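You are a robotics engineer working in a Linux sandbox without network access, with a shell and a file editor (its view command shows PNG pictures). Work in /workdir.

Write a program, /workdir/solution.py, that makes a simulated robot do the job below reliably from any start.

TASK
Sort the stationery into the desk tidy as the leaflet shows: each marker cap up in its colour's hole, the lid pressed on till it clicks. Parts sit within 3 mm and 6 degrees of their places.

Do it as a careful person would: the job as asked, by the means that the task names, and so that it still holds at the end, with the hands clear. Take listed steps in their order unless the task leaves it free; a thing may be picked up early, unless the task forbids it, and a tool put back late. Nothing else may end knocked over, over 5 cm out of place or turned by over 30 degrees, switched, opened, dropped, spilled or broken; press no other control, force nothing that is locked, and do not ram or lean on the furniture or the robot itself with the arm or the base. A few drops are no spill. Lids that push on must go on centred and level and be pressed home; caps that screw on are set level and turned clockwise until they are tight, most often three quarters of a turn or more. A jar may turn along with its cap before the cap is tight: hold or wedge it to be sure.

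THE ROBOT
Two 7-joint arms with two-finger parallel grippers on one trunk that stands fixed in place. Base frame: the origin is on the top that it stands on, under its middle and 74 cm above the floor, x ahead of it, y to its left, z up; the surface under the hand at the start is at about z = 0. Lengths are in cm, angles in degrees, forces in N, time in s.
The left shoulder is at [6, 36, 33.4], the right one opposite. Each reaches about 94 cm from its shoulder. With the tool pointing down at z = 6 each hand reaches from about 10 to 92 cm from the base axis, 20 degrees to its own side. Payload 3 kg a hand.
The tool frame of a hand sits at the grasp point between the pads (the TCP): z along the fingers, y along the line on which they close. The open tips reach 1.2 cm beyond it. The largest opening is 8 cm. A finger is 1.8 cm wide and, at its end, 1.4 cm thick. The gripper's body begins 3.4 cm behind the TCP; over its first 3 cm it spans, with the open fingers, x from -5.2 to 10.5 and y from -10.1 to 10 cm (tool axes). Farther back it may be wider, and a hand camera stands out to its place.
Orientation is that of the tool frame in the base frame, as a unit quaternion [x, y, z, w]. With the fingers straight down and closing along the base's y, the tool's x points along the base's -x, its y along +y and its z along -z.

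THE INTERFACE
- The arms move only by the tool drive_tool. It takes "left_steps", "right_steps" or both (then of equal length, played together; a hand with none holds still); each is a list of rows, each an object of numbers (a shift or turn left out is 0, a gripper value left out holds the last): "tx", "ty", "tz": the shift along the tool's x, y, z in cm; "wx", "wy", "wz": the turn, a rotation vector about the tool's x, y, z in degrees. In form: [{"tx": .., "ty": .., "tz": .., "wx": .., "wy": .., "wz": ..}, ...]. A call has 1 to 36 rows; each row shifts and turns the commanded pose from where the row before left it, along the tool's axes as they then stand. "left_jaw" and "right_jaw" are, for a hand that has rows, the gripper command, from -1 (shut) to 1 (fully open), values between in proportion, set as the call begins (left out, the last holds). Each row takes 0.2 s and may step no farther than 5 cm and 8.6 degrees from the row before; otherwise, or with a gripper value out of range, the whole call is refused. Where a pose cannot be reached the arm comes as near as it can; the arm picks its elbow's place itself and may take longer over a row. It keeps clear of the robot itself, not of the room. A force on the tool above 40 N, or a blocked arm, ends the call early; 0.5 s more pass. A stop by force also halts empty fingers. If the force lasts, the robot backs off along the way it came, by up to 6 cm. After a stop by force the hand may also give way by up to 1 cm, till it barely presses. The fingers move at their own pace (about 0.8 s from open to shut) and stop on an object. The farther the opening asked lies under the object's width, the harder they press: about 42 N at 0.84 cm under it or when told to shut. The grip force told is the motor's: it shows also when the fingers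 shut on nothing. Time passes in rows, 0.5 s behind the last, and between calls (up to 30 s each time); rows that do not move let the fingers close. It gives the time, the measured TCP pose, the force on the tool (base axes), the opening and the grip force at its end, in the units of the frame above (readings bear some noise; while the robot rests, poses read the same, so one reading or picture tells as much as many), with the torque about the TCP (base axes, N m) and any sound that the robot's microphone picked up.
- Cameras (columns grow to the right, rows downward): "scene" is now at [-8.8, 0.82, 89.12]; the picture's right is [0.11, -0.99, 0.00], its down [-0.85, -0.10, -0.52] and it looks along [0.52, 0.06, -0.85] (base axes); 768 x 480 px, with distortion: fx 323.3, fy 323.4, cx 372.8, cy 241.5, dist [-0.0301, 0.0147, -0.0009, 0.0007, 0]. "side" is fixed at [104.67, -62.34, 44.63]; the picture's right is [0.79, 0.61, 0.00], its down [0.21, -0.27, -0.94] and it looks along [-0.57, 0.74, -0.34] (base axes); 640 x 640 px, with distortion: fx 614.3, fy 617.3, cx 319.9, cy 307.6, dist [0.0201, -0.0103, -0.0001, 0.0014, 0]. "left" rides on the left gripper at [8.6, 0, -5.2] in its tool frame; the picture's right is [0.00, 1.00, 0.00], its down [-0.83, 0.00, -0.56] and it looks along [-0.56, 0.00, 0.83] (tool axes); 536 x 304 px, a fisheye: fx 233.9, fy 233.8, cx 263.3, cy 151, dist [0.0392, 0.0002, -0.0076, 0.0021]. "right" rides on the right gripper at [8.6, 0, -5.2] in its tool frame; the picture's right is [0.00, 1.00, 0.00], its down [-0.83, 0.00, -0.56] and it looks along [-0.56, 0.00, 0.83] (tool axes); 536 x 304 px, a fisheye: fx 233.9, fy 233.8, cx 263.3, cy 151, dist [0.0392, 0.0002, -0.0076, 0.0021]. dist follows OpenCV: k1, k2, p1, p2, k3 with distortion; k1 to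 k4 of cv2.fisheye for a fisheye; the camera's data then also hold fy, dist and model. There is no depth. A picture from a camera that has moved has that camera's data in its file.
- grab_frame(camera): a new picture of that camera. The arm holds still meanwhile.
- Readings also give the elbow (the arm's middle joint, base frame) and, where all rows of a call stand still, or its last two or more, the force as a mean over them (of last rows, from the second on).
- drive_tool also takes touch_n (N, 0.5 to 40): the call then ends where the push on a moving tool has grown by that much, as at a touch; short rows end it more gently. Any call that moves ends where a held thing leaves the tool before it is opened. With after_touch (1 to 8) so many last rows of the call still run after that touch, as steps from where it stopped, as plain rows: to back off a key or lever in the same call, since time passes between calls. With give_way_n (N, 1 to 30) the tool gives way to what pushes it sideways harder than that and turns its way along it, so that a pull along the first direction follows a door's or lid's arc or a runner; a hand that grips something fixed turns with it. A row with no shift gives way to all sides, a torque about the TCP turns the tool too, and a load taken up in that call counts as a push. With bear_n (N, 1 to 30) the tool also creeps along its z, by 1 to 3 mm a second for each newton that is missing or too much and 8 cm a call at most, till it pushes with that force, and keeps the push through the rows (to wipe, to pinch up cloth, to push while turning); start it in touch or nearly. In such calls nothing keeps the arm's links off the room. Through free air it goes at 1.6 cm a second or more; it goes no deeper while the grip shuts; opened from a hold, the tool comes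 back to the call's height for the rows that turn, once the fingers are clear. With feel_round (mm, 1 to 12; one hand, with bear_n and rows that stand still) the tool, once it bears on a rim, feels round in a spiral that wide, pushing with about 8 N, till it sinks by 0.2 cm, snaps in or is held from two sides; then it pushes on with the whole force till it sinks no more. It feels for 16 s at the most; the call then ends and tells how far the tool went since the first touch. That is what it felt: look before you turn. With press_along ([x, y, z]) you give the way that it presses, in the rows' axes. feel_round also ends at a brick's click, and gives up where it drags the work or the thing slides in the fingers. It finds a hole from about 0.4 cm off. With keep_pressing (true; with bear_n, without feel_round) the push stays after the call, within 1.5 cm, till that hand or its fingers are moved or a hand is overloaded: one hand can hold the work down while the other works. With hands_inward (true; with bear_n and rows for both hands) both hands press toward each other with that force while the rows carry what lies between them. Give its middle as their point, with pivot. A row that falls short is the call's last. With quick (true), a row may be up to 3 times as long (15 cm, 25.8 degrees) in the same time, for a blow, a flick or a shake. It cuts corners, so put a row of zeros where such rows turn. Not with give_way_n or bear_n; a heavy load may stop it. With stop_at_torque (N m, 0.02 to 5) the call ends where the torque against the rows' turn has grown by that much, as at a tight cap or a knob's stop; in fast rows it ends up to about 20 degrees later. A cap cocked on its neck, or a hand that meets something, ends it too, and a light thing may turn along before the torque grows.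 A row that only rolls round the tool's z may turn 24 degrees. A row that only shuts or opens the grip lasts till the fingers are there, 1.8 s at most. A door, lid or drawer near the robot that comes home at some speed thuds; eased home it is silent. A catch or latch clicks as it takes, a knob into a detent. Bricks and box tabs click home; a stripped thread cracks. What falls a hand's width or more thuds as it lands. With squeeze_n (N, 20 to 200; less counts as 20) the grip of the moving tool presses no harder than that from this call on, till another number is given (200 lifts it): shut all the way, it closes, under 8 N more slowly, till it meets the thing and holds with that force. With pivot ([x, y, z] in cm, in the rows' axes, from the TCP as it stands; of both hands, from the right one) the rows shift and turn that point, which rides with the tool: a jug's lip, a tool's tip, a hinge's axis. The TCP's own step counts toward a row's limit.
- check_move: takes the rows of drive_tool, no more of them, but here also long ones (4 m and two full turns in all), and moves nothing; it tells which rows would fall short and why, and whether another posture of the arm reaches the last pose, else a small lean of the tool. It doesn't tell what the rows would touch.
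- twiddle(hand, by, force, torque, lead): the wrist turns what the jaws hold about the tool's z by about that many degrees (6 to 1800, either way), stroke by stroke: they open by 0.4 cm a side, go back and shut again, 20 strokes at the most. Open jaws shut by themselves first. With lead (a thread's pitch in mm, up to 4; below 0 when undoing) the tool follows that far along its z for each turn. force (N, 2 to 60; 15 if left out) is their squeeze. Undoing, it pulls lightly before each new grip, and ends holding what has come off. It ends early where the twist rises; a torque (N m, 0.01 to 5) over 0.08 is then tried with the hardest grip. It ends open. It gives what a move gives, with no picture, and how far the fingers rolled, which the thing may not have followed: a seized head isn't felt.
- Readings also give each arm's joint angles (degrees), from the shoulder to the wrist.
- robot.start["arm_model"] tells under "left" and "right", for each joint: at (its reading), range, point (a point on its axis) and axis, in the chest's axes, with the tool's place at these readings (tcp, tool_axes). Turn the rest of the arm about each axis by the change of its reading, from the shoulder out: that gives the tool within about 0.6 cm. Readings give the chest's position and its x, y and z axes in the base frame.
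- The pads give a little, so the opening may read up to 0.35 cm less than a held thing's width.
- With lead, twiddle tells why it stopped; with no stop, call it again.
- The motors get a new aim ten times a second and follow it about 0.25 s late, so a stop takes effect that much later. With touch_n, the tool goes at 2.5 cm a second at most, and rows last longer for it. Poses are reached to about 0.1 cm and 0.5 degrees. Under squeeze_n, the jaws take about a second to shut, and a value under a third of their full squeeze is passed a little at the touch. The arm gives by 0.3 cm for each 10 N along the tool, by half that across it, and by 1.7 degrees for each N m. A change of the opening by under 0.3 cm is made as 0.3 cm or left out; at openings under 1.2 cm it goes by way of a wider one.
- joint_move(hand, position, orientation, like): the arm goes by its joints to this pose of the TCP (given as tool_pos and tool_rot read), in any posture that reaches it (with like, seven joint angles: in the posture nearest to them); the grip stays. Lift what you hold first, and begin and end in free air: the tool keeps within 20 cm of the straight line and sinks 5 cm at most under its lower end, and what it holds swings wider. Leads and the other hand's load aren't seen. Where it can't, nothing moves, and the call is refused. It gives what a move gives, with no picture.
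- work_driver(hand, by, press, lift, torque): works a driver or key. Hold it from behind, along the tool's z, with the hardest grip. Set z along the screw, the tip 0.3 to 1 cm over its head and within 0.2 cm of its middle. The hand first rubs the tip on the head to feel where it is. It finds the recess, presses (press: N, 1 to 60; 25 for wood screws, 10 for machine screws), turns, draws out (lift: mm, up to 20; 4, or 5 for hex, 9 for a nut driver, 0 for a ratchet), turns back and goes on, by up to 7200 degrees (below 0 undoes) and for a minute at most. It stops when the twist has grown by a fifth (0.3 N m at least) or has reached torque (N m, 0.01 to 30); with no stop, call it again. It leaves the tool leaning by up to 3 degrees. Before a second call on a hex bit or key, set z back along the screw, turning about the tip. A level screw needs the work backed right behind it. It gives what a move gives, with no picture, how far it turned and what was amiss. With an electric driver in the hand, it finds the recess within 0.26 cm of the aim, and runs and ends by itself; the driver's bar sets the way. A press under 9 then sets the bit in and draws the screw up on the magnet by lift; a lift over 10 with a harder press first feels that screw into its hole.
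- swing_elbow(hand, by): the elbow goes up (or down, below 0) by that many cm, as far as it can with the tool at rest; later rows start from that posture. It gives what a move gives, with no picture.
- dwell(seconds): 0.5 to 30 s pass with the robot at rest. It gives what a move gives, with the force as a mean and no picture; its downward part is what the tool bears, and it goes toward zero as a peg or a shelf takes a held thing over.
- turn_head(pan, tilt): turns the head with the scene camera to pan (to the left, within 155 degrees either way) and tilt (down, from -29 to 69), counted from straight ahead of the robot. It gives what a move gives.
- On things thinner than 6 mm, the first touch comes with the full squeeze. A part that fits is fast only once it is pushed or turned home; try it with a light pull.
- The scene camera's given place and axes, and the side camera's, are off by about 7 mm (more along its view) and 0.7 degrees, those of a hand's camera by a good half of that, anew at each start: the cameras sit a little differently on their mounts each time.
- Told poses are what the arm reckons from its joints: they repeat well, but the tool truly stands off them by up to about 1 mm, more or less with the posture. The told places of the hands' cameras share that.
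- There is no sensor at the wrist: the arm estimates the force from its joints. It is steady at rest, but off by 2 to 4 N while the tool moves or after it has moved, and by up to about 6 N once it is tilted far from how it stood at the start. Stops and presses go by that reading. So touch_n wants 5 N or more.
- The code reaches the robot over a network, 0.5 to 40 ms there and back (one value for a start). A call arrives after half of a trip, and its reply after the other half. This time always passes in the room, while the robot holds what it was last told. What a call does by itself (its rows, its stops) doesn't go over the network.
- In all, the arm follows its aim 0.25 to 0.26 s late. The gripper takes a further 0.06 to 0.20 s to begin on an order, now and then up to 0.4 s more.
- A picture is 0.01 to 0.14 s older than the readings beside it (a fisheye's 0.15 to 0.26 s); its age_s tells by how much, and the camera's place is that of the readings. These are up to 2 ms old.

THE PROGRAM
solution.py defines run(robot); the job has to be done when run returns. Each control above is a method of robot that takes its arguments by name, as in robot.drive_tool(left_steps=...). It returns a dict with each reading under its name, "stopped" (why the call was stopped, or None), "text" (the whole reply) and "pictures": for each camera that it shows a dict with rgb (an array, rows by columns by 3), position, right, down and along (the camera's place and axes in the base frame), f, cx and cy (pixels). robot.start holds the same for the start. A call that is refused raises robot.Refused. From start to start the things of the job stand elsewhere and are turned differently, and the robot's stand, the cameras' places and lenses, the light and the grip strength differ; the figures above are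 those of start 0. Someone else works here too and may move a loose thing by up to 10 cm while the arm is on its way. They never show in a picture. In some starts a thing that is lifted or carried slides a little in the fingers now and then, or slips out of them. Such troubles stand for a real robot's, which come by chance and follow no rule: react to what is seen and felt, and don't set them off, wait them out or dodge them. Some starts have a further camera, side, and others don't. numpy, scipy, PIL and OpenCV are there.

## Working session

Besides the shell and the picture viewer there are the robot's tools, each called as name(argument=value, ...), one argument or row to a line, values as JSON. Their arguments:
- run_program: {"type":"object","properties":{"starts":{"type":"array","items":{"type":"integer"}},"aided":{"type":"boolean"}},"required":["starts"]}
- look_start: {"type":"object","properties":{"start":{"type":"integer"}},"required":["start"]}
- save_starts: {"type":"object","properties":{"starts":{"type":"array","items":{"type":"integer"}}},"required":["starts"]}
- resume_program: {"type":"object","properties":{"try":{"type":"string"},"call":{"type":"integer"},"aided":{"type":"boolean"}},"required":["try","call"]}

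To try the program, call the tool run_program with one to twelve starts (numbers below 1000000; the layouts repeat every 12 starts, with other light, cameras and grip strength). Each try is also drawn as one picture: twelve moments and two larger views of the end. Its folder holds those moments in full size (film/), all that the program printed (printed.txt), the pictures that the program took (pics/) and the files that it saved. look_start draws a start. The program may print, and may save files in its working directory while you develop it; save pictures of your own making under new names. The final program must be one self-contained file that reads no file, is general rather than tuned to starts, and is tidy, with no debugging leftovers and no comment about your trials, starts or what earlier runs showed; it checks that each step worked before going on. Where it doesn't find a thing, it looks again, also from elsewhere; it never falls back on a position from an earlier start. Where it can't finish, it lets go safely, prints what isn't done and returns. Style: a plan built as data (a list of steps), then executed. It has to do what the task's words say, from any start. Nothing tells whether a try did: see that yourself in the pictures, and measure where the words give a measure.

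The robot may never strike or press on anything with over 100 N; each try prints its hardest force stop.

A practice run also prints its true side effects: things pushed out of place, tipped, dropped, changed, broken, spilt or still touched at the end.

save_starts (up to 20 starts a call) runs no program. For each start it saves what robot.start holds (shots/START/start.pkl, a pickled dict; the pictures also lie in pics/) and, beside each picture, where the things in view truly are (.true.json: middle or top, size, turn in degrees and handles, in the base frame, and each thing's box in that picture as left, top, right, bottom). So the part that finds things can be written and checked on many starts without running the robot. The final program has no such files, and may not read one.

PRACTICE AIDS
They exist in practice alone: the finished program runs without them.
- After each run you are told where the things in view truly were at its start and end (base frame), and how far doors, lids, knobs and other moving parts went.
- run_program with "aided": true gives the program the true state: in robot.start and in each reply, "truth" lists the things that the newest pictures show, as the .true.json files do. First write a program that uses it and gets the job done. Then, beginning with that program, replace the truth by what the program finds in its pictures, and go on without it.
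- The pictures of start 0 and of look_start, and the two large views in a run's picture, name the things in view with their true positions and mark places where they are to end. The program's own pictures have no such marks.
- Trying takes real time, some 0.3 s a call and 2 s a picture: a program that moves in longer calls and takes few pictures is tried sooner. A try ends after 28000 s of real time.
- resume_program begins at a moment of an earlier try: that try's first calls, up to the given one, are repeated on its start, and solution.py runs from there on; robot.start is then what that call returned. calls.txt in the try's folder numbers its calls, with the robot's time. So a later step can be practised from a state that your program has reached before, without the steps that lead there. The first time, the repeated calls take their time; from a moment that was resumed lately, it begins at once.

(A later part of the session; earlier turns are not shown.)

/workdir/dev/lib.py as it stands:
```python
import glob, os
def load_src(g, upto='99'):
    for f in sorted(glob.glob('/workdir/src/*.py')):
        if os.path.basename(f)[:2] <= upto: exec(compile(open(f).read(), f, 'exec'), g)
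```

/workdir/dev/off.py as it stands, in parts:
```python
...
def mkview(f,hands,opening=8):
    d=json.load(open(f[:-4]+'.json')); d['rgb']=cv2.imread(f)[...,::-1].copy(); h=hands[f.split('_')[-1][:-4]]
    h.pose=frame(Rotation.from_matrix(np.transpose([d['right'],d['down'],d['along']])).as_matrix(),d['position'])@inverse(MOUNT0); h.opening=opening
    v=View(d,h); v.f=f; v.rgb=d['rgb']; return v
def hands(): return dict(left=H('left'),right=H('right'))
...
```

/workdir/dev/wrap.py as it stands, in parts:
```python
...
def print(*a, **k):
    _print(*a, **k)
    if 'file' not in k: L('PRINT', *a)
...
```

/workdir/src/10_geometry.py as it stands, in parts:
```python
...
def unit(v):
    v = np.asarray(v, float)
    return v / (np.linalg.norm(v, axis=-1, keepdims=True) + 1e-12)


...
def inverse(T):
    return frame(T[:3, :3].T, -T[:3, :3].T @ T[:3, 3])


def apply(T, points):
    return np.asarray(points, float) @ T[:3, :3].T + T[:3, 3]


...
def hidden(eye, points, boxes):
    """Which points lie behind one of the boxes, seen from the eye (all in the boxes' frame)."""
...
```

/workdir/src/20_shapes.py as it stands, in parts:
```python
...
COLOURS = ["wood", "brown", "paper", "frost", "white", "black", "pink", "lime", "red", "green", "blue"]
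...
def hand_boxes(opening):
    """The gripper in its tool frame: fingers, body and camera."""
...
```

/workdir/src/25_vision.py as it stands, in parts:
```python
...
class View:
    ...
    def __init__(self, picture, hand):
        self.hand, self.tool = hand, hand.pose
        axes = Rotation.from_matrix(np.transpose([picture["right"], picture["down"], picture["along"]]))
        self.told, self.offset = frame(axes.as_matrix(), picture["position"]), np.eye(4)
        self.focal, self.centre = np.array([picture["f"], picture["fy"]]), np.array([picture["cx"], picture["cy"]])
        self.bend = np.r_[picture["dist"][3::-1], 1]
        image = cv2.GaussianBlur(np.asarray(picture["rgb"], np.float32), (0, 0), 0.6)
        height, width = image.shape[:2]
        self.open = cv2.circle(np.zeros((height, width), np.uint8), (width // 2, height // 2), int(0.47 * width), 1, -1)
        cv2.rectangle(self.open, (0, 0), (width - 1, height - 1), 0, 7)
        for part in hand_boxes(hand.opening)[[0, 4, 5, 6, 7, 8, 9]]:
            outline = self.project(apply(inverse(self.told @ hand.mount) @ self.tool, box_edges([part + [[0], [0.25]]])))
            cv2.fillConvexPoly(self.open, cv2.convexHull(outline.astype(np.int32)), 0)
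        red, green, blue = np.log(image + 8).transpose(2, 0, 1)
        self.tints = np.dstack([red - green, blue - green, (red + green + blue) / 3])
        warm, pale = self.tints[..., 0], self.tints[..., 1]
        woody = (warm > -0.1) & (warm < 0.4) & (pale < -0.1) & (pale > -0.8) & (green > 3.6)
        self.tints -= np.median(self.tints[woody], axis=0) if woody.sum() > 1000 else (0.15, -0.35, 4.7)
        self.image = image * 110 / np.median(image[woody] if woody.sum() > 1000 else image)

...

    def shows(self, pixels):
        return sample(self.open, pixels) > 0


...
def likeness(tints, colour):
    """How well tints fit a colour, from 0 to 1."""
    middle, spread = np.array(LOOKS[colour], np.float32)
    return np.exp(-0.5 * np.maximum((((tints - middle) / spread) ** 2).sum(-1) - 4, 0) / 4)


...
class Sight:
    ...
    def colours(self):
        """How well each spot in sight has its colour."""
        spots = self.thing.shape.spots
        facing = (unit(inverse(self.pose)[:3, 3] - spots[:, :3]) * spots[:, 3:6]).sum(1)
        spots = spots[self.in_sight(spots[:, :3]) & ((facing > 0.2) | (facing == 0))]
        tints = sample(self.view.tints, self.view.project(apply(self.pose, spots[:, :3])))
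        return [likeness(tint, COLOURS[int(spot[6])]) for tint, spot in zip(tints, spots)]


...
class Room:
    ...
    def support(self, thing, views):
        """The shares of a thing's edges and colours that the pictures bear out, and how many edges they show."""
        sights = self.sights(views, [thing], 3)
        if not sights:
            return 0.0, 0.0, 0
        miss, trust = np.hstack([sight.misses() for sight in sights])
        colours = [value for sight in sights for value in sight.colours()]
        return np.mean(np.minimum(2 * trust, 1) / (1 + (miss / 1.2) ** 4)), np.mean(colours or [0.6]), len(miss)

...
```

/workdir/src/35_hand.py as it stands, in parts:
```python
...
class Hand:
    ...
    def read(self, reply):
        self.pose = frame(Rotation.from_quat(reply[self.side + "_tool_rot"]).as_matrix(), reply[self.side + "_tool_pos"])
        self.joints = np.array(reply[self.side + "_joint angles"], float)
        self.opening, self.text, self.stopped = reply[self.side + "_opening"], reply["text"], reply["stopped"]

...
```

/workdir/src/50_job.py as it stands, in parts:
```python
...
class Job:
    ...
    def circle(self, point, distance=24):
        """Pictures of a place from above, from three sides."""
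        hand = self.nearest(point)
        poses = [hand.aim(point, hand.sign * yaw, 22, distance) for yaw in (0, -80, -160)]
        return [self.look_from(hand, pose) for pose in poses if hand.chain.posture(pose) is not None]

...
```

```bash
cd /workdir && ls runs runs/011_start132 && cat runs/011_start132/log.txt | cut -c1-230 && cat dev/off.py dev/fake.py dev/t4.py
```

```text
runs:
002_start5
003_start5
005_start3
006_start3
007_start3
008_start3
009_start120
009_start121
009_start122
009_start123
009_start124
009_start125
009_start126
009_start127
009_start128
009_start129
009_start130
009_start131
010_start132
010_start135
011_start132
011_start135

runs/011_start132:
calls.txt
film
film.png
log.txt
o071_prepot.jpg
o081_hoverpot.jpg
o085_hoverpot.jpg
o095_donepot.jpg
o103_pregrid.jpg
o117_hovergrid.jpg
o123_hovergrid.jpg
o130_donegrid.jpg
o138_pregreenmarker.jpg
o149_hovergreenmarker.jpg
o152_hovergreenmarker.jpg
o158_donegreenmarker.jpg
o166_prebluemarker.jpg
o180_hoverbluemarker.jpg
o182_hoverbluemarker.jpg
pics
printed.txt
solution.py
   0    0.0    route right [ 57. -45.  32.] via z 35.8 [ -7.  -6.  -3. 122.  -0.  64. -10.]
   3    5.1    route left [59.38 47.87 25.06] via z 28.9 [ -7.  21.  -4.  94.  -4.  94. -10.]
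   7    9.4    route left [59.38 32.87 25.06] via z 25.1 [  3.  21.   0. 100.   1.  89.   2.]
  11   12.9    route left [56.75 19.87 25.17] via z 25.2 [ 12.  16.   4. 107.   5.  80.  14.]
  15   16.5    route left [50.59 20.29 17.06] via z 25.2 [ 12.  -5.   5. 137.  13.  51.  68.]
  19   22.8    route left [51.09 24.52 16.18] via z 17.1 [ 17.   8.   5. 134. -31.  56. -41.]
  23   30.8    route left [44.07 22.56 19.58] via z 19.6 [  16.  -11.    4.  154.    1.   37. -151.]
  27   36.7    route left [52.96 40.36 17.93] via z 19.6 [  -4.   -1.   -1.  142.   -0.   39. -175.]
  31   40.7    route left [57. 51. 32.] via z 32.0 [-12.  -2.  -5. 123.  -0.  59. -16.]
  35   52.9    route right [ 59.34 -22.    25.09] via z 32.0 [ 9. 20.  3. 91.  5. 98. 12.]
  39   58.1    route right [59.34 -7.   25.09] via z 25.1 [19. 32.  7. 83.  9. 92. 24.]
  43   61.5    route right [56.71  6.   25.2 ] via z 25.2 [29. 37. 10. 75.  8. 87. 35.]
  47   65.1    route right [50.46  5.68 17.09] via z 25.1 [ 32.  15.  10. 113.   9.  51.  95.]
  51   71.6    route right [51.21  1.44 16.21] via z 17.0 [ 39.  30.   8.  99. -22.  75. -29.]
  55   80.4    route right [44.14  3.56 19.6 ] via z 19.6 [  33.   11.   13.  126.   -4.   43. -121.]
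  59   86.3    route right [ 53.03 -14.24  17.94] via z 19.6 [  17.    6.    8.  133.   -1.   41. -144.]
  63   90.2   search base True [41.08 11.26  0.9 ] y90.0 l0.0 [(1.03, 0.51), (0.87, 0.42), (0.9, 0.46), (0.85, 0.41)] TRUE d[-0.42 -0.54  0.  ] dy-0.0 tilt0
  63   90.2   search case True [41.08 49.97  0.9 ] y-0.4 l0.0 [(1.14, 0.69), (1.0, 0.55), (0.79, 0.39), (0.97, 0.59)] TRUE d[ 0.08 13.17  0.  ] dy-2.4 tilt0
  63   90.2   search lid True [40.27 40.15  0.9 ] y0.7 l0.0 [(0.63, 0.24), (0.87, 0.48), (0.87, 0.52)] TRUE d[-0.73 -9.85  0.  ] dy0.7 tilt0
  63   90.2   search grid False None [(0.87, 0.44), (0.5, 0.14), (0.49, 0.14), (0.48, 0.14)] 
  63   90.2   search red marker True [64.65 -6.82  1.75] y96.3 l90.0 [(1.17, 0.66), (0.74, 0.37), (0.69, 0.33), (0.87, 0.51)] TRUE d[ 0.14 -0.66  0.05] dy0.3 tilt90
  63   90.2   search green marker True [64.39  3.8   1.75] y83.2 l90.0 [(1.14, 0.62), (0.69, 0.33), (0.8, 0.46), (0.69, 0.35)] TRUE d[ 0.09 -0.5   0.05] dy0.2 tilt90
  63   90.2   search blue marker True [64.34 11.03  1.75] y95.8 l90.0 [(1.11, 0.61), (0.75, 0.4), (0.69, 0.34), (0.59, 0.26)] TRUE d[ 0.02 -0.45  0.05] dy1.8 tilt90
  63   90.2   search base True [41.45 11.73  0.91] y90.2 l0.2 [(1.55, 0.89), (1.47, 0.89), (1.07, 0.58), (1.09, 0.62)] TRUE d[-0.05 -0.07  0.01] dy0.2 tilt0
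  63   90.2   search case True [41.26 48.57  0.77] y0.1 l7.7 [(1.4, 0.75), (0.98, 0.5)] TRUE d[ 0.26 12.08 -0.15] dy-1.9 tilt0
  63   90.2   search lid False None [(1.03, 0.37), (0.86, 0.42), (0.7, 0.3)] 
  63   90.2   search pot True [ 32.14 -22.76   1.  ] y85.8 l1.0 [(1.51, 0.97), (0.82, 0.48), (0.89, 0.56), (0.61, 0.31)] TRUE d[ 0.1  -0.12  0.1 ] dy0.8 tilt0
  63   90.2   search grid True [ 49.58 -13.76   0.97] y170.2 l0.8 [(1.41, 0.86), (0.71, 0.25), (0.7, 0.25), (0.68, 0.24)] TRUE d[ 0.07 -0.08  0.04] dy0.2 tilt0
  63   90.2   search first memo block True [58.49 18.89  0.94] y81.5 l1.0 [(1.51, 0.84), (1.46, 0.83), (0.92, 0.55), (0.8, 0.43)] TRUE d[-0.02  0.07 -0.01] dy0.5 tilt0
  63   90.2   search second memo block True [59.47 28.33  0.98] y104.0 l1.0 [(1.46, 0.83), (0.92, 0.54), (0.68, 0.33)] TRUE d[-0.05  0.03  0.03] dy-0.0 tilt0
  63   90.2   search black marker True [51.02 -0.24  1.77] y-93.7 l90.1 [(1.46, 0.91), (1.08, 0.71), (1.06, 0.69)] TRUE d[0.06 0.02 0.05] dy0.3 tilt90
  63   90.2   search blue marker True [64.34 11.39  1.73] y94.4 l89.8 [(1.57, 0.93), (1.49, 0.93), (1.03, 0.64), (1.14, 0.77)] TRUE d[0.01 0.07 0.05] dy0.4 tilt90
  63   90.2   search red marker True [64.6  -6.22  1.75] y96.2 l90.1 [(1.59, 0.93), (1.51, 0.93), (1.07, 0.66), (1.16, 0.78)] TRUE d[ 0.09 -0.05  0.05] dy0.2 tilt90
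  63   90.2   search green marker True [64.37  4.36  1.72] y83.5 l89.7 [(1.56, 0.92), (1.49, 0.92), (1.07, 0.68), (1.14, 0.78)] TRUE d[0.07 0.03 0.06] dy0.5 tilt90
  63   90.2   search pink clip True [ 60.   -16.28   0.8 ] y158.8 l2.3 [(1.31, 0.8), (0.8, 0.44)] TRUE d[ 0.02 -0.07 -0.1 ] dy-1.2 tilt5
  63   90.2   search green clip True [59.45 40.04  0.99] y25.4 l2.0 [(1.24, 0.78), (0.84, 0.45), (0.75, 0.46), (0.63, 0.33)] TRUE d[-0.06  0.22  0.09] dy0.4 tilt5
  63   90.2   search first divider True [ 43.08 -27.27   1.46] y90.3 l9.1 [(1.57, 0.88), (1.31, 0.72), (1.25, 0.66), (1.37, 0.8)] TRUE d[ 0.09 -0.26 -0.01] dy0.3 tilt0
  63   90.2   search second divider True [ 43.04 -23.03   1.72] y90.1 l4.1 [(1.31, 0.72), (1.25, 0.66), (1.37, 0.8), (1.11, 0.54)] TRUE d[ 0.07 -0.19  0.26] dy0.1 tilt0
  63   90.2   search holder False None [(0.84, 0.37), (0.82, 0.36), (0.8, 0.34)] 
  63   90.2   search leaflet True [27.48  4.57  0.47] y1.9 l31.0 [(1.24, 0.83), (1.16, 0.82), (0.99, 0.67), (0.93, 0.63)] 
  63   90.2 mount left [-0.27  0.41  0.77  0.67  0.38  0.03]
  63   90.2 mount right [ 0.09 -0.1  -1.06  0.06  0.24 -0.22]
  63   90.2 ===== pot
  63   90.2  choose pot left 2 [ 54.  36.  13. 106. -11.  39. -21.]
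  63   90.2    route right [ 57. -45.  32.] via z 32.0 [ -7.  -4.  -3. 125.  -0.  59. -10.]
  67  131.2    route left [ 32.16 -22.77  15.91] via z 32.0 [ 51.  18.  17.  97.  -6.  66. -25.]
  71  140.5   look left offset [0. 0. 0. 0. 0. 0.] base [0. 0. 0.]
  71  140.5   search pot True [ 31.94 -22.44   1.24] y85.7 l0.8 [(1.42, 0.84), (1.34, 0.85), (0.6, 0.26), (0.85, 0.53)] TRUE d[-0.17  0.1   0.34] dy0.7 tilt0
  71  140.5  approach [ 31.94 -22.44   1.24] y85.7 l0.8 TRUE d[-0.17  0.1   0.34] dy0.7 tilt0
  74  146.0    feel False short [ 0.02 -0.03 -0.05]
  75  148.5    jaws 0 7.6 [ 31.94 -22.57   9.19]
  77  151.1    route left [41.5  -0.09 15.63] via z 15.6 [ 33.  10.  13. 136.  -4.  35. -42.]
  81  156.5   look left offset [ 0.1   0.03  0.2  -0.12  0.06  0.05] base [ 0.96  0.97 42.  ]
  81  156.5   line_up grip [-0.07 -0.14 -0.08 -0.18 -0.16 -0.04] [ 0.97  1.   68.  ] TRUE d[-0.23  0.    0.38] dy0.2 tilt1 | parent [ 0.97  0.97 42.  ] TRUE d[-0.05 -0.06  0.01] dy0.3 tilt0
  85  160.4   look left offset [ 0.13 -0.04  0.24 -0.06  0.09  0.01] base [ 0.91  0.97 48.  ]
  85  160.4   line_up grip [-0.08 -0.15 -0.01 -0.27  0.13 -0.23] [ 0.98  1.   68.  ] TRUE d[-0.24 -0.    0.33] dy0.4 tilt1 | parent [ 0.92  0.97 48.  ] TRUE d[-0.05 -0.06  0.02] dy0.2 tilt0
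  91  169.2    stop stopped in row 12 (left hand): the force on the tool changed [] [41.55, 0.06, 10.23] [-2.1, 1.1, -0.2]
  91  169.2    feel True short [ 0.06 -0.06  0.37]
  91  169.2   lower True height 0.00 [ 0.06 -0.06  0.12]
  92  170.9    jaws 8 7.99 [41.55  0.06 10.23]
  95  173.8   look left offset [ 0.09  0.06  0.16 -0.12  0.05  0.05] base [ 0.97  1.   34.  ]
  95  173.8  inspect pot True [0.24 0.68] [ 0.06 -0.04  0.24 -0.26 -0.61  0.15] [  0.87   0.76 151.  ] TRUE d[-0.1  -0.05  0.25] dy0.3 tilt0
  95  173.8 ===== grid
  95  173.8  choose grid right 0 [  18.   23.    7.  138.   -9.   19. -137.]
  95  173.8    route left [57. 51. 32.] via z 32.0 [-12.  -2.  -5. 123.  -0.  59. -16.]
  99  182.8    route right [ 49.56 -13.8   11.86] via z 32.0 [  19.   -9.    8.  131.    1.   58. -144.]
 103  194.3   look right offset [ 0.05 -0.01  0.02  0.06  0.11  0.04] base [  0.83   1.   161.  ]
 103  194.3   search grid True [ 49.57 -13.79   0.97] y170.2 l0.7 [(1.49, 0.89), (1.41, 0.89), (0.69, 0.26), (0.68, 0.26)] TRUE d[ 0.05 -0.09  0.05] dy0.2 tilt0
 103  194.3  approach [ 49.52 -13.78   0.9 ] y170.2 l0.0 TRUE d[ 0.02 -0.08 -0.02] dy0.2 tilt0
 110  204.5    feel False short [-0.02 -0.05  0.03]
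 111  207.4    jaws 0 0.95 [ 49.5  -13.74   4.91]
 113  210.1    route right [41.48 -0.13 20.12] via z 20.1 [ 32.   4.  13. 136.  -1.  40. -45.]
 117  216.0   look right offset [ 0.09 -0.   -0.17 -0.05  0.    0.05] base [ 0.8  1.  94. ]
 117  216.0   line_up grip [-0.01  0.01 -0.04  0.16  0.14 -0.16] [  0.98   0.94 125.  ] TRUE d[-0.05 -0.02  0.09] dy0.3 tilt1 | parent [ 0.83  0.99 81.  ] TRUE d[-0.09 -0.06  0.24] dy0.2 tilt0
 123  222.2   look right offset [ 0.06 -0.06 -0.1  -0.08  0.04 -0.01] base [ 0.84  1.   88.  ]
 123  222.2   line_up grip [-0.04  0.02 -0.1   0.21  0.21 -0.15] [  0.97   0.96 123.  ] TRUE d[-0.06 -0.01  0.14] dy0.3 tilt1 | parent [ 0.88  1.   78.  ] TRUE d[-0.09 -0.06  0.23] dy0.3 tilt0
 125  225.7    feel False short [-0.    0.03 -0.04]
 126  227.9    stop stopped in row 8 (right hand): the force on the tool changed [] [41.59, 0.0, 12.73] [-2.3, -1.8, 2.8]
 126  227.9    feel True short [0.02 0.06 0.26]
 126  227.9   lower True height 0.00 [0.02 0.06 0.01]
 127  229.8    jaws 2.5 2.45 [41.59  0.   12.72]
 130  232.6   look right offset [ 0.09 -0.04 -0.11  0.02  0.03  0.04] base [ 0.74  1.   90.  ]
 130  232.6  inspect grid True [0.07 0.8 ] [-0.   -0.01 -0.06  0.14  0.66 -0.42] [  0.98   0.89 206.  ] TRUE d[-0.09 -0.08  0.15] dy-0.2 tilt0
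 130  232.6 ===== green marker
 130  232.6  choose green marker left 0 [ 28.  34.   4. 123.  -6.  23.  30.]
 130  232.6    route right [ 57. -45.  32.] via z 32.0 [ -7.  -4.  -3. 125.  -0.  59. -10.]
 134  244.0    route left [53.11  5.65  9.16] via z 32.0 [ 24.   3.   9. 117.  -0.  60.  27.]
 138  252.2   look left offset [ 0.01 -0.06 -0.13 -0.11  0.04  0.03] base [ 0.85  1.   31.  ]
 138  252.2   search green marker True [64.38  4.3   1.87] y83.4 l89.0 [(1.32, 0.85), (1.24, 0.84), (1.05, 0.68), (1.11, 0.85)] TRUE d[ 0.07 -0.02  0.18] dy0.4 tilt90
 138  252.2  approach [64.64  4.25  1.75] y83.3 l90.0 TRUE d[ 0.33 -0.06 -0.05] dy0.3 tilt90
 141  257.9    stop stopped in row 11 (left hand): the force on the tool changed [] [53.55, 5.52, 2.09] [0.3, 0.1, 0.0]
 141  257.9    feel True short [ 0.1  -0.03  0.33]
 143  261.5    jaws 0 1.61 [53.54  5.52  2.18]
 145  264.3    route left [43.8   1.92 27.82] via z 27.8 [ 10.  36.  13.  98.  50. 118.  40.]
 149  272.6   look left offset [0. 0. 0. 0. 0. 0.] base [0. 0. 0.]
 149  272.6   line_up grip [0.   0.   0.12 0.   0.   0.  ] [0. 0. 0.] TRUE d[-0.09 -0.02 -0.57] dy0.0 tilt0 | parent [0. 0. 0.] TRUE d[-0.09 -0.08  0.15] dy-0.2 tilt0
 152  275.3   look left offset [0. 0. 0. 0. 0. 0.] base [0. 0. 0.]
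 152  275.3   line_up grip [0.   0.   0.12 0.   0.   0.  ] [0. 0. 0.] TRUE d[-0.06  0.02 -0.6 ] dy0.3 tilt0 | parent [0. 0. 0.] TRUE d[-0.09 -0.08  0.15] dy-0.2 tilt0
 153  280.9    feel False short [ 0.03 -0.02  0.06]
 154  283.3    feel False short [ 0.02 -0.02 -0.04]
 154  283.3   lower True height 0.00 [ 0.02 -0.02 -0.29]
 155  285.2    jaws 2.3 2.31 [43.82  1.9  13.53]
 158  288.0   look left offset [ 0.1  -0.34  0.1  -0.08 -0.13  0.39] base [ 0.65  1.   21.  ]
 158  288.0  inspect green marker True [0.18 2.54] [-0.02 -0.04 -0.17 -0.31 -0.25 -0.35] [ 0.93  0.7  24.  ] TRUE d[-0.06  0.07 -0.05] dy-1.0 tilt0
 158  288.0 ===== blue marker
 158  288.0  choose blue marker right 0 [39. 46.  6. 99. -8. 36. 45.]
 158  288.0    route left [57. 51. 32.] via z 32.0 [-12.  -2.  -5. 123.  -0.  59. -16.]
 162  298.3    route right [53.03 10.52  9.16] via z 32.0 [36. 21. 10. 92. -4. 67. 43.]
 166  307.1   look right offset [-0.03 -0.12 -0.07 -0.29 -0.17  0.11] base [  0.86   1.   107.  ]
 166  307.1   search blue marker True [63.96 11.23  2.03] y93.9 l88.5 [(1.26, 0.77), (1.18, 0.77), (0.84, 0.47), (1.02, 0.74)] TRUE d[-0.37 -0.04  0.51] dy-0.1 tilt90
 166  307.1  approach [63.96 11.23  2.03] y93.9 l88.5 TRUE d[-0.37 -0.04  0.51] dy-0.1 tilt90
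 173  317.0    feel False short [ 0.06 -0.04  0.05]
 174  319.9    jaws 0 1.58 [52.78 10.49  2.75]
 176  322.8    route right [39.54  2.16 27.82] via z 32.8 [ 64.  31.   7.  96. -58. 128. -40.]
 180  332.8   look right offset [0. 0. 0. 0. 0. 0.] base [0. 0. 0.]
 180  332.8   line_up grip [0.   0.   0.06 0.   0.   0.  ] [0. 0. 0.] TRUE d[-0.23  0.38  0.28] dy-0.4 tilt2 | parent [0. 0. 0.] TRUE d[-0.09  0.02  0.15] dy-0.2 tilt0
 182  334.4   look right offset [0. 0. 0. 0. 0. 0.] base [0. 0. 0.]
 182  334.4   line_up grip [0.   0.   0.06 0.   0.   0.  ] [0. 0. 0.] TRUE d[-0.17  0.32  0.19] dy-0.5 tilt2 | parent [0. 0. 0.] TRUE d[-0.09  0.02  0.15] dy-0.2 tilt0
 183  340.1    feel False short [-0.04  0.02  0.05]
 184  342.0    stop stopped in row 7 (right hand): the force on the tool changed [] [39.53, 2.23, 14.01] [-4.8, -1.2, 1.2]
 184  342.0    feel True short [-0.01  0.08  0.45]
 184  342.0   lower True height 0.00 [-0.01  0.08  0.2 ]
 185  343.9    jaws 2.3 2.28 [39.54  2.12 14.01]
 186  345.5    stop stopped in row 4 (right hand): the arm was blocked; the comm [] [38.57, 4.32, 13.99] [-3.6, -2.9, 0.6]
 186  345.5 PRINT blue marker: stopped in row 4 (right hand): the arm was blocked; the commanded pose is now the measured one
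 187  347.6    jaws 3.4799999999999995 3.49 [38.58  4.31 13.99]
 188  349.3  choose blue marker right 0 [ 66.  51.   3.  91. -52. 118. -27.]
 189  353.9    route right [36.95  8.56 13.99] via z 21.0 [ 73.  52.   1.  79. -51. 127. -36.]
 192  357.1    stop stopped in row 4 (right hand): the arm was blocked; the comm [] [36.89, 8.62, 16.86] [-2.9, -2.6, 0.6]
 192  357.1 PRINT blue marker: stopped in row 4 (right hand): the arm was blocked; the commanded pose is now the measured one
 193  359.0    jaws 4.38 4.38 [36.89  8.62 16.86]
 194  360.7  choose blue marker right 0 [ 66.  51.   3.  91. -52. 118. -27.]
 195  363.8    route right [36.95  8.56 13.99] via z 23.9 [ 73.  48.   1.  80. -52. 129. -38.]
 199  367.4   look right offset [ 0.14 -0.1   0.02  0.09 -0.06  0.08] base [0. 0. 0.]
 199  367.4   search blue marker False None [(0.69, 0.39), (0.25, 0.01), (0.23, 0.0), (0.23, 0.0)] 
 199  367.4    route right [40.67  1.69 17.4 ] via z 22.4 [ 30.  11.  13. 120.  14.  66.  36.]
 203  375.7    route right [39.88  2.63 17.4 ] via z 19.9 [ 40.  15.  13. 118. -14.  68. -19.]
 207  381.6    route right [38.83  2.01 17.4 ] via z 19.9 [ 39.   3.  14. 139. -37.  38. -78.]
 211  387.6   search blue marker False None [(0.53, 0.2), (0.5, 0.17), (0.51, 0.18), (0.51, 0.18), (0.5, 0.17), (0.51, 0.19)] 
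 211  387.6    route right [ 57. -45.  32.] via z 32.0 [ -7.  -4.  -3. 125.  -0.  59. -10.]
 214  396.4    route left [59.38 47.87 25.06] via z 32.0 [ -7.  20.  -4.  92.  -4.  98. -11.]
 218  400.8    route left [59.38 32.87 25.06] via z 25.1 [  3.  21.   0. 100.   1.  89.   2.]
 222  404.2    route left [56.75 19.87 25.17] via z 25.2 [ 12.  16.   4. 107.   5.  80.  14.]
 226  407.8    route left [50.59 20.29 17.06] via z 25.2 [ 12.  -5.   5. 137.  13.  51.  68.]
 230  414.1    route left [51.09 24.52 16.18] via z 17.1 [ 17.   8.   5. 134. -31.  56. -41.]
 234  422.1    route left [44.07 22.56 19.58] via z 19.6 [  16.  -11.    4.  154.    1.   37. -151.]
 238  427.8    route left [52.96 40.36 17.93] via z 19.6 [  -4.   -1.   -1.  142.   -0.   39. -175.]
 242  431.8    route left [57. 51. 32.] via z 32.0 [-12.  -2.  -5. 123.  -0.  59. -16.]
 246  444.0    route right [ 59.34 -22.    25.09] via z 32.0 [ 9. 20.  3. 91.  5. 98. 12.]
 250  449.2    route right [59.34 -7.   25.09] via z 25.1 [19. 32.  7. 83.  9. 92. 24.]
 254  452.6    route right [56.71  6.   25.2 ] via z 25.2 [29. 37. 10. 75.  8. 87. 35.]
 258  456.2    route right [50.46  5.68 17.09] via z 25.2 [ 32.  15.  10. 113.   9.  51.  95.]
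 262  462.6    route right [51.21  1.44 16.21] via z 17.1 [ 39.  30.   8.  99. -22.  75. -29.]
 266  471.5    route right [44.14  3.56 19.6 ] via z 19.6 [  33.   11.   13.  126.   -4.   43. -121.]
 270  479.5    joint_move right [  32.7    11.1    13.48  126.42   -3.8    42.85 -121.26]
 272  481.3    route right [ 53.03 -14.24  17.94] via z 19.5 [  17.    6.    8.  133.   -1.   41. -144.]
 276  485.1   search blue marker True [64.55 -6.18  1.9 ] y96.2 l90.4 [(0.6, 0.25), (1.14, 0.79), (0.69, 0.34), (0.6, 0.25), (0.59, 0.25), (0.68, 0.34)] TRUE d[17.94 -8.6  -7.24] dy-106.8 tilt0
 276  485.1  choose blue marker right 0 [ 25.  33.   6. 126.  -1.  20.  24.]
 277  492.1    route right [53.26 -7.82  9.22] via z 18.0 [ 22.  12.   8. 128.   2.  38.  23.]
 281  500.0   look right offset [-0.11 -0.04 -0.13 -0.21 -0.11 -0.05] base [ 0.81  0.79 38.  ]
 281  500.0   search blue marker False None [] 
 281  500.0    route right [58.79 -6.89 17.4 ] via z 17.4 [20. 31.  7. 96.  6. 73. 24.]
 285  504.4    route right [58.   -5.96 17.4 ] via z 17.4 [ 29.  28.   6. 101. -20.  68. -35.]
 289  510.1    route right [56.94 -6.58 17.4 ] via z 17.4 [ 26.  16.   5. 126. -40.  29. -96.]
 293  516.0   search blue marker True [64.56 -6.16  1.81] y96.3 l90.3 [(1.25, 0.83), (1.23, 0.83), (0.64, 0.29), (0.6, 0.24), (0.66, 0.31), (0.64, 0.29)] TRUE d[17.95 -8.6  -7.32] dy-106.7 tilt0
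 293  516.0  choose blue marker right 0 [ 27.  33.   4. 124.  -6.  22.  29.]
 294  518.7    route right [53.28 -7.4   9.15] via z 17.5 [ 23.  14.   8. 126.  -3.  40.  27.]
 298  528.4   look right offset [-0.12 -0.03 -0.1  -0.21 -0.07  0.02] base [ 0.81  0.98 35.  ]
 298  528.4   search blue marker False None [] 
 298  528.4    route right [58.8  -6.89 17.4 ] via z 17.4 [20. 31.  7. 96.  6. 73. 24.]
 302  533.0    route right [58.01 -5.96 17.4 ] via z 17.4 [ 29.  28.   6. 101. -20.  68. -35.]
 306  538.7    route right [56.96 -6.57 17.4 ] via z 17.4 [ 26.  16.   5. 126. -40.  29. -96.]
 310  544.5   search blue marker True [64.55 -6.17  1.81] y96.2 l89.8 [(1.24, 0.83), (1.23, 0.83), (0.63, 0.28), (0.64, 0.29), (0.62, 0.27), (0.62, 0.27)] TRUE d[17.94 -8.61 -7.27] dy-106.8 tilt0
 310  544.5  choose blue marker right 0 [ 27.  33.   4. 124.  -6.  22.  29.]
 311  547.2    route right [53.28 -7.4   9.15] via z 17.4 [ 23.  14.   8. 126.  -3.  40.  27.]
 315  556.9   look right offset [-0.12 -0.04 -0.08 -0.21 -0.07  0.03] base [ 0.84  0.99 35.  ]
 315  556.9   search blue marker False None [] 
 315  556.9    route right [58.8  -6.89 17.4 ] via z 17.4 [20. 31.  7. 96.  6. 73. 24.]
 319  561.3    route right [58.01 -5.96 17.4 ] via z 17.4 [ 29.  28.   6. 101. -20.  68. -35.]
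 323  566.9    route right [56.96 -6.58 17.4 ] via z 17.4 [ 26.  16.   5. 126. -40.  29. -96.]
 327  572.8   search blue marker True [64.58 -6.17  1.76] y96.2 l90.2 [(1.24, 0.83), (1.23, 0.83), (0.63, 0.28), (0.61, 0.26), (0.62, 0.27), (0.63, 0.28)] TRUE d[17.97 -8.6  -7.36] dy-106.8 tilt0
 327  572.8 PRINT blue marker: the blue marker isn't where it was seen
 328  575.9    jaws 4.38 4.38 [56.93 -6.54 17.4 ]
 329  577.6    route right [ 57. -45.  32.] via z 32.0 [ -7.  -4.  -3. 125.  -0.  59. -10.]
 332  585.8 PRINT Not done: blue marker, red marker, black marker, case, first divider, second divider, first memo block, second memo block, pink clip, green clip, lid
 332  585.8 cpu 82.13735589900001
import sys,glob,json,pickle,time,os
sys.path.insert(0,'/workdir/dev')
from lib import load_src
load_src(globals(),'29')
np.set_printoptions(precision=2,suppress=True,linewidth=200)
MOUNT0=frame(Rotation.from_matrix(np.array([[0,1,0],[-.8268,0,-.5625],[-.5625,0,.8268]]).T).as_matrix(),[8.63,0,-5.22])
class H:
    def __init__(s,side): s.side=side; s.mount=np.eye(4); s.opening=8
    def nudge(s,t): s.mount=s.mount@from_twist(t)
def mkview(f,hands,opening=8):
    d=json.load(open(f[:-4]+'.json')); d['rgb']=cv2.imread(f)[...,::-1].copy(); h=hands[f.split('_')[-1][:-4]]
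    h.pose=frame(Rotation.from_matrix(np.transpose([d['right'],d['down'],d['along']])).as_matrix(),d['position'])@inverse(MOUNT0); h.opening=opening
    v=View(d,h); v.f=f; v.rgb=d['rgb']; return v
def hands(): return dict(left=H('left'),right=H('right'))
def truth_poses(T):
    out={}; n={'memo':0,'div':0}
    for t in T:
        nm=t['name']; c=np.array(t['centre'],float); P=shift(*c)@turn(Z,t['yaw'])
        if 'flipchart' in nm: out[nm.split()[0]+' marker']=shift(c[0],c[1],.9)@turn(Z,t['yaw'])@SHAPES['red marker'].rests[0]; continue
        k={'bamboo base':'base','mesh pot':'pot','marker grid':'grid','frosted case':'case','frosted lid':'lid','slotted block':'holder','big pink clip':'pink clip','big green clip':'green clip'}.get(nm)
        if nm=='memo block': k=('first','second')[n['memo']]+' memo block'; n['memo']+=1
        if nm=='divider': k=('first','second')[n['div']]+' divider'; n['div']+=1
        if k is None: continue
        P[2,3]=1.4 if 'divider' in k else .9; out[k]=P
    return out
def draw(room,views,out,scale=1.5,cols=3,things=None):
    ims=[]
    for v in views:
        im=cv2.resize(v.rgb[...,::-1],None,fx=scale,fy=scale,interpolation=cv2.INTER_CUBIC)
        im=np.clip(im*(150/np.percentile(im,85)),0,255).astype(np.uint8)
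        for s in room.sights([v],things or room.known(),3):
            m,t=s.misses()
            for p,mm,tt in zip(s.pixel,m,t):
                c=(0,255,0) if tt>.3 and abs(mm)<1 else (0,255,255) if tt>.3 else (0,0,255)
                q=np.rint((p+.5)*scale-.5).astype(int); im[q[1]:q[1]+2,q[0]:q[0]+2]=c
        cv2.putText(im,os.path.basename(v.f),(4,14),0,.5,(0,255,255),1); ims.append(im)
    while len(ims)%cols: ims.append(np.zeros_like(ims[0]))
    cv2.imwrite(out,np.vstack([np.hstack(ims[i:i+cols]) for i in range(0,len(ims),cols)]))
def survey_views(run,hs):
    return [mkview(f,hs) for f in sorted(glob.glob(run+'/pics/*.png')) if ('left' in f or 'right' in f) and '/000_' not in f]
import sys,pickle,glob,time
sys.path.insert(0,'/workdir/dev')
from lib import load_src
load_src(globals())
np.set_printoptions(precision=2,suppress=True,linewidth=200)
class R:
    start=pickle.load(open('/workdir/shots/0/start.pkl','rb'))
exec(open('/workdir/dev/fake.py').read())
j=Job(R())
for h in j.hands:
    for x,y,yaw,pitch,d in SURVEY:
        P=h.aim((x,HALVES[h.side]+h.sign*y,0),h.sign*yaw,pitch,d); q=h.chain.posture(P); print(h.side,P[:3,3],q if q is None else (q.round(),h.chain.effort(q).round(1)))
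```

View /workdir/start0/pics/000_side.png

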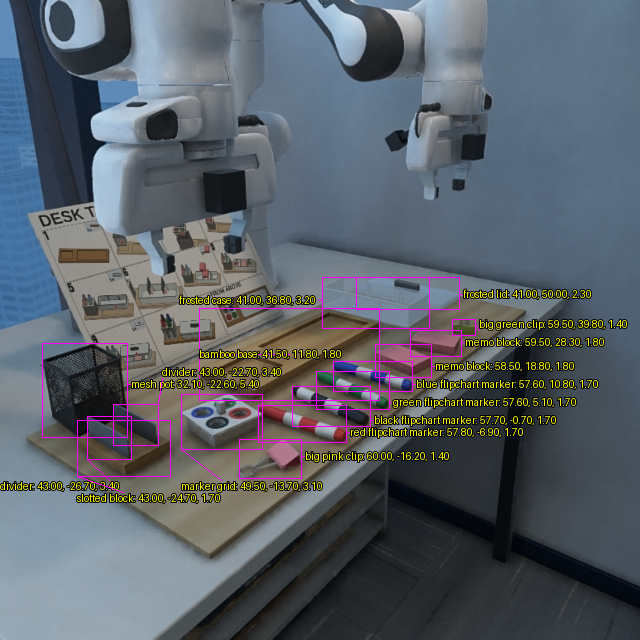

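View /workdir/start0/pics/000_scene.png

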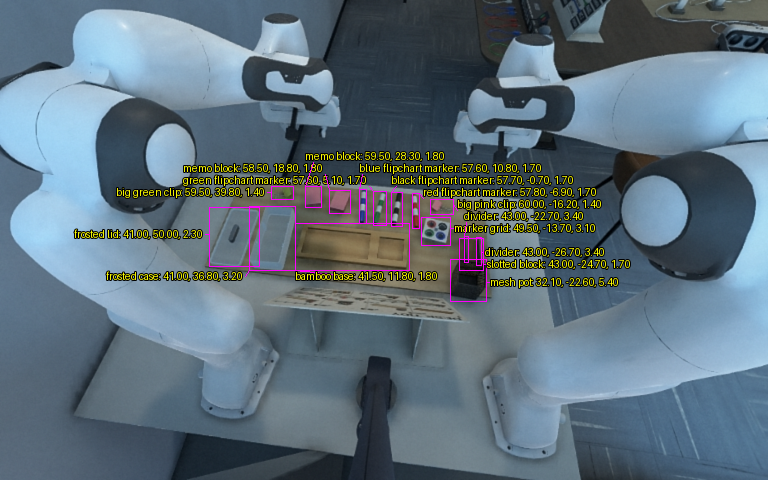

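```bash
cd /workdir && ls runs/011_start132/pics | head -40 | tr '\n' ' '; cat dev/mont.py; cat dev/lib.py; cat runs/011_start132/calls.txt | sed -n '145,160p' | cut -c1-200
```

```text
000_left.json 000_left.png 000_right.json 000_right.png 000_scene.json 000_scene.png 000_side.json 000_side.png 008_left.json 008_left.png 013_left.json 013_left.png 018_left.json 018_left.png 023_left.json 023_left.png 028_left.json 028_left.png 033_left.json 033_left.png 038_left.json 038_left.png 048_right.json 048_right.png 053_right.json 053_right.png 057_right.json 057_right.png 062_right.json 062_right.png 067_right.json 067_right.png 072_right.json 072_right.png 076_right.json 076_right.png 087_left.json 087_left.png 099_left.json 099_left.png import sys,cv2,numpy as np
# usage: mont.py out scale cols crop(x0,y0,x1,y1|-) files...
out,sc,cols,crop=sys.argv[1],float(sys.argv[2]),int(sys.argv[3]),sys.argv[4]
ims=[]
for f in sys.argv[5:]:
    i=cv2.imread(f)
    if crop!='-':
        x0,y0,x1,y1=map(int,crop.split(',')); i=i[y0:y1,x0:x1]
    i=cv2.resize(i,None,fx=sc,fy=sc,interpolation=cv2.INTER_CUBIC if sc>1 else cv2.INTER_AREA)
    cv2.putText(i,f.split('/')[-1],(4,14),0,0.5,(0,255,255),1); ims.append(i)
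h=max(i.shape[0] for i in ims); w=max(i.shape[1] for i in ims)
ims=[cv2.copyMakeBorder(i,0,h-i.shape[0],0,w-i.shape[1],0) for i in ims]
while len(ims)%cols: ims.append(np.zeros_like(ims[0]))
cv2.imwrite(out,np.vstack([np.hstack(ims[i:i+cols]) for i in range(0,len(ims),cols)]))
import glob, os
def load_src(g, upto='99'):
    for f in sorted(glob.glob('/workdir/src/*.py')):
        if os.path.basename(f)[:2] <= upto: exec(compile(open(f).read(), f, 'exec'), g)
145 264.3 s drive_tool
146 267.6 s drive_tool
147 271.5 s drive_tool
148 272.6 s drive_tool
149 272.6 s grab_frame
150 274.2 s drive_tool
151 275.3 s drive_tool
152 275.3 s grab_frame
153 280.9 s drive_tool
154 283.3 s drive_tool
155 285.2 s drive_tool
156 286.5 s drive_tool
157 288.0 s drive_tool
158 288.0 s grab_frame
159 292.1 s drive_tool
160 296.3 s drive_tool
```

```bash
cd /workdir && ls runs/011_start132/pics/*.png | sed -n '18,34p' | tr '\n' ' '; P=runs/011_start132/pics; F=$(ls $P/*.png | sed -n '27,32p'); python3 dev/mont.py /tmp/m.png 1.2 2 - $F
```

```text
runs/011_start132/pics/076_right.png runs/011_start132/pics/087_left.png runs/011_start132/pics/099_left.png runs/011_start132/pics/103_left.png runs/011_start132/pics/115_left.png runs/011_start132/pics/125_right.png runs/011_start132/pics/141_right.png runs/011_start132/pics/147_right.png runs/011_start132/pics/155_right.png runs/011_start132/pics/164_left.png runs/011_start132/pics/177_left.png runs/011_start132/pics/180_left.png runs/011_start132/pics/187_left.png runs/011_start132/pics/196_right.png runs/011_start132/pics/212_right.png runs/011_start132/pics/214_right.png runs/011_start132/pics/232_right.png 
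```

View /tmp/m.png

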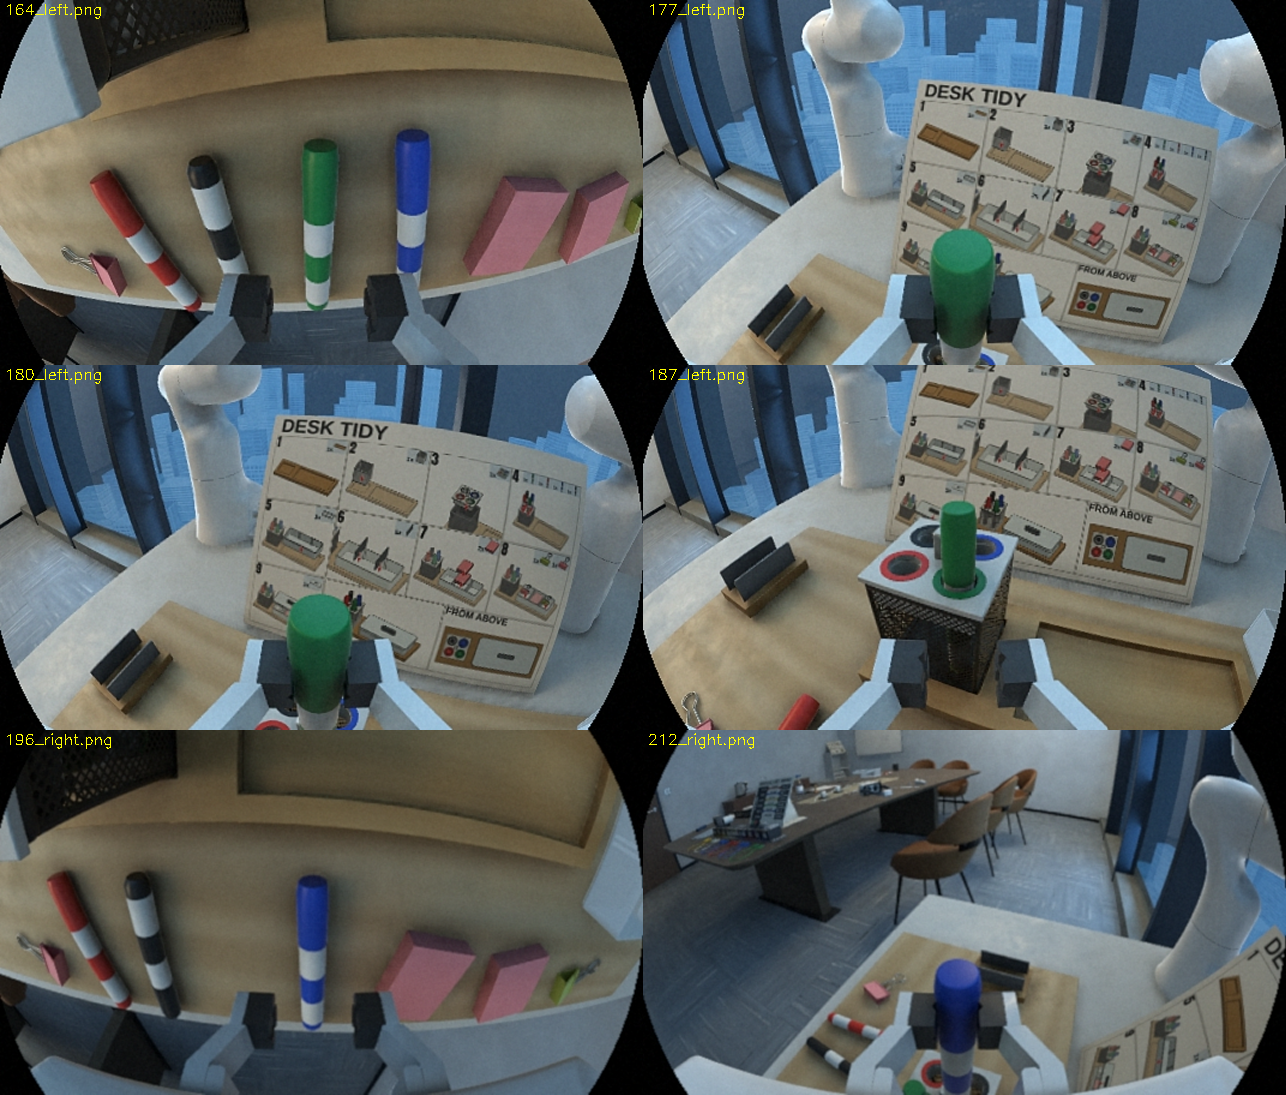

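```bash
cd /workdir && cp -r src /tmp/src_v1 && python3 - <<'EOF'
import re
p='src/25_vision.py'; s=open(p).read()
old=s[s.index("        self.open = cv2.circle("):s.index("        red, green, blue = np.log")]
new='''        self.open = cv2.circle(np.zeros((height, width), np.uint8), (width // 2, height // 2), int(0.47 * width), 1, -1)
        cv2.rectangle(self.open, (0, 0), (width - 1, height - 1), 0, 7)
        lens = inverse(self.tool) @ self.told @ hand.mount
        pixels = np.dstack(np.meshgrid(np.arange(1, width, 2), np.arange(1, height, 2)))
        parts = hand_boxes(hand.opening)[[0, 4, 5, 6, 7, 8, 9]] + [[0], [0.15]]
        covered = hidden(lens[:3, 3], apply(lens, 30 * self.rays(pixels.reshape(-1, 2))), parts).reshape(pixels.shape[:2])
        self.open *= cv2.resize(1 - covered.astype(np.uint8), (width, height), interpolation=cv2.INTER_NEAREST)
'''
s=s.replace(old,new)
s=s.replace('''    def shows(self, pixels):''','''    def rays(self, pixels):
        flat, angles = (pixels - self.centre) / self.focal, np.linspace(0, 1.4, 50)
        angle = np.interp(np.linalg.norm(flat, axis=1), angles * np.polyval(self.bend, angles ** 2), angles)
        return np.c_[unit(flat) * np.sin(angle)[:, None], np.cos(angle)]

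    def shows(self, pixels):''')
s=s.replace('''        """How well each spot in sight has its colour."""''','''        """The colour that each spot in sight should have, and how well it has it."""''')
s=s.replace('''        return [likeness(tint, COLOURS[int(spot[6])]) for tint, spot in zip(tints, spots)]''','''        return [(spot[6], likeness(tint, COLOURS[int(spot[6])])) for tint, spot in zip(tints, spots)]''')
s=s.replace('''        colours = [value for sight in sights for value in sight.colours()]
        return np.mean(np.minimum(2 * trust, 1) / (1 + (miss / 1.2) ** 4)), np.mean(colours or [0.6]), len(miss)''','''        spots = np.reshape([spot for sight in sights for spot in sight.colours()], (-1, 2))
        colours = [(spots[spots[:, 0] == colour, 1].sum() + 0.6) / ((spots[:, 0] == colour).sum() + 1) for colour in set(spots[:, 0])]
        return np.mean(np.minimum(2 * trust, 1) / (1 + (miss / 1.2) ** 4)), min(colours, default=0.6), len(miss)''')
open(p,'w').write(s)
EOF
cat > dev/t5.py <<'EOF'
exec(open('/workdir/dev/off.py').read())
hs=hands(); P='/workdir/runs/011_start132/pics/'
ims=[]
for f,o in (('180_left',1.62),('212_right',1.6),('164_left',3.2),('125_right',3),('023_left',8),('067_right',8)):
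    t=time.time(); v=mkview(P+f+'.png',hs,o); print(time.time()-t)
    im=v.rgb[...,::-1].copy(); im[v.open==0,2]=160; ims.append(im)
cv2.imwrite('/tmp/m.png',np.vstack([np.hstack(ims[i:i+2]) for i in (0,2,4)]))
EOF
python3 dev/t5.py
```

```text
0.12454485893249512
0.08487892150878906
0.09071516990661621
0.08749723434448242
0.08382558822631836
0.0851905345916748
```

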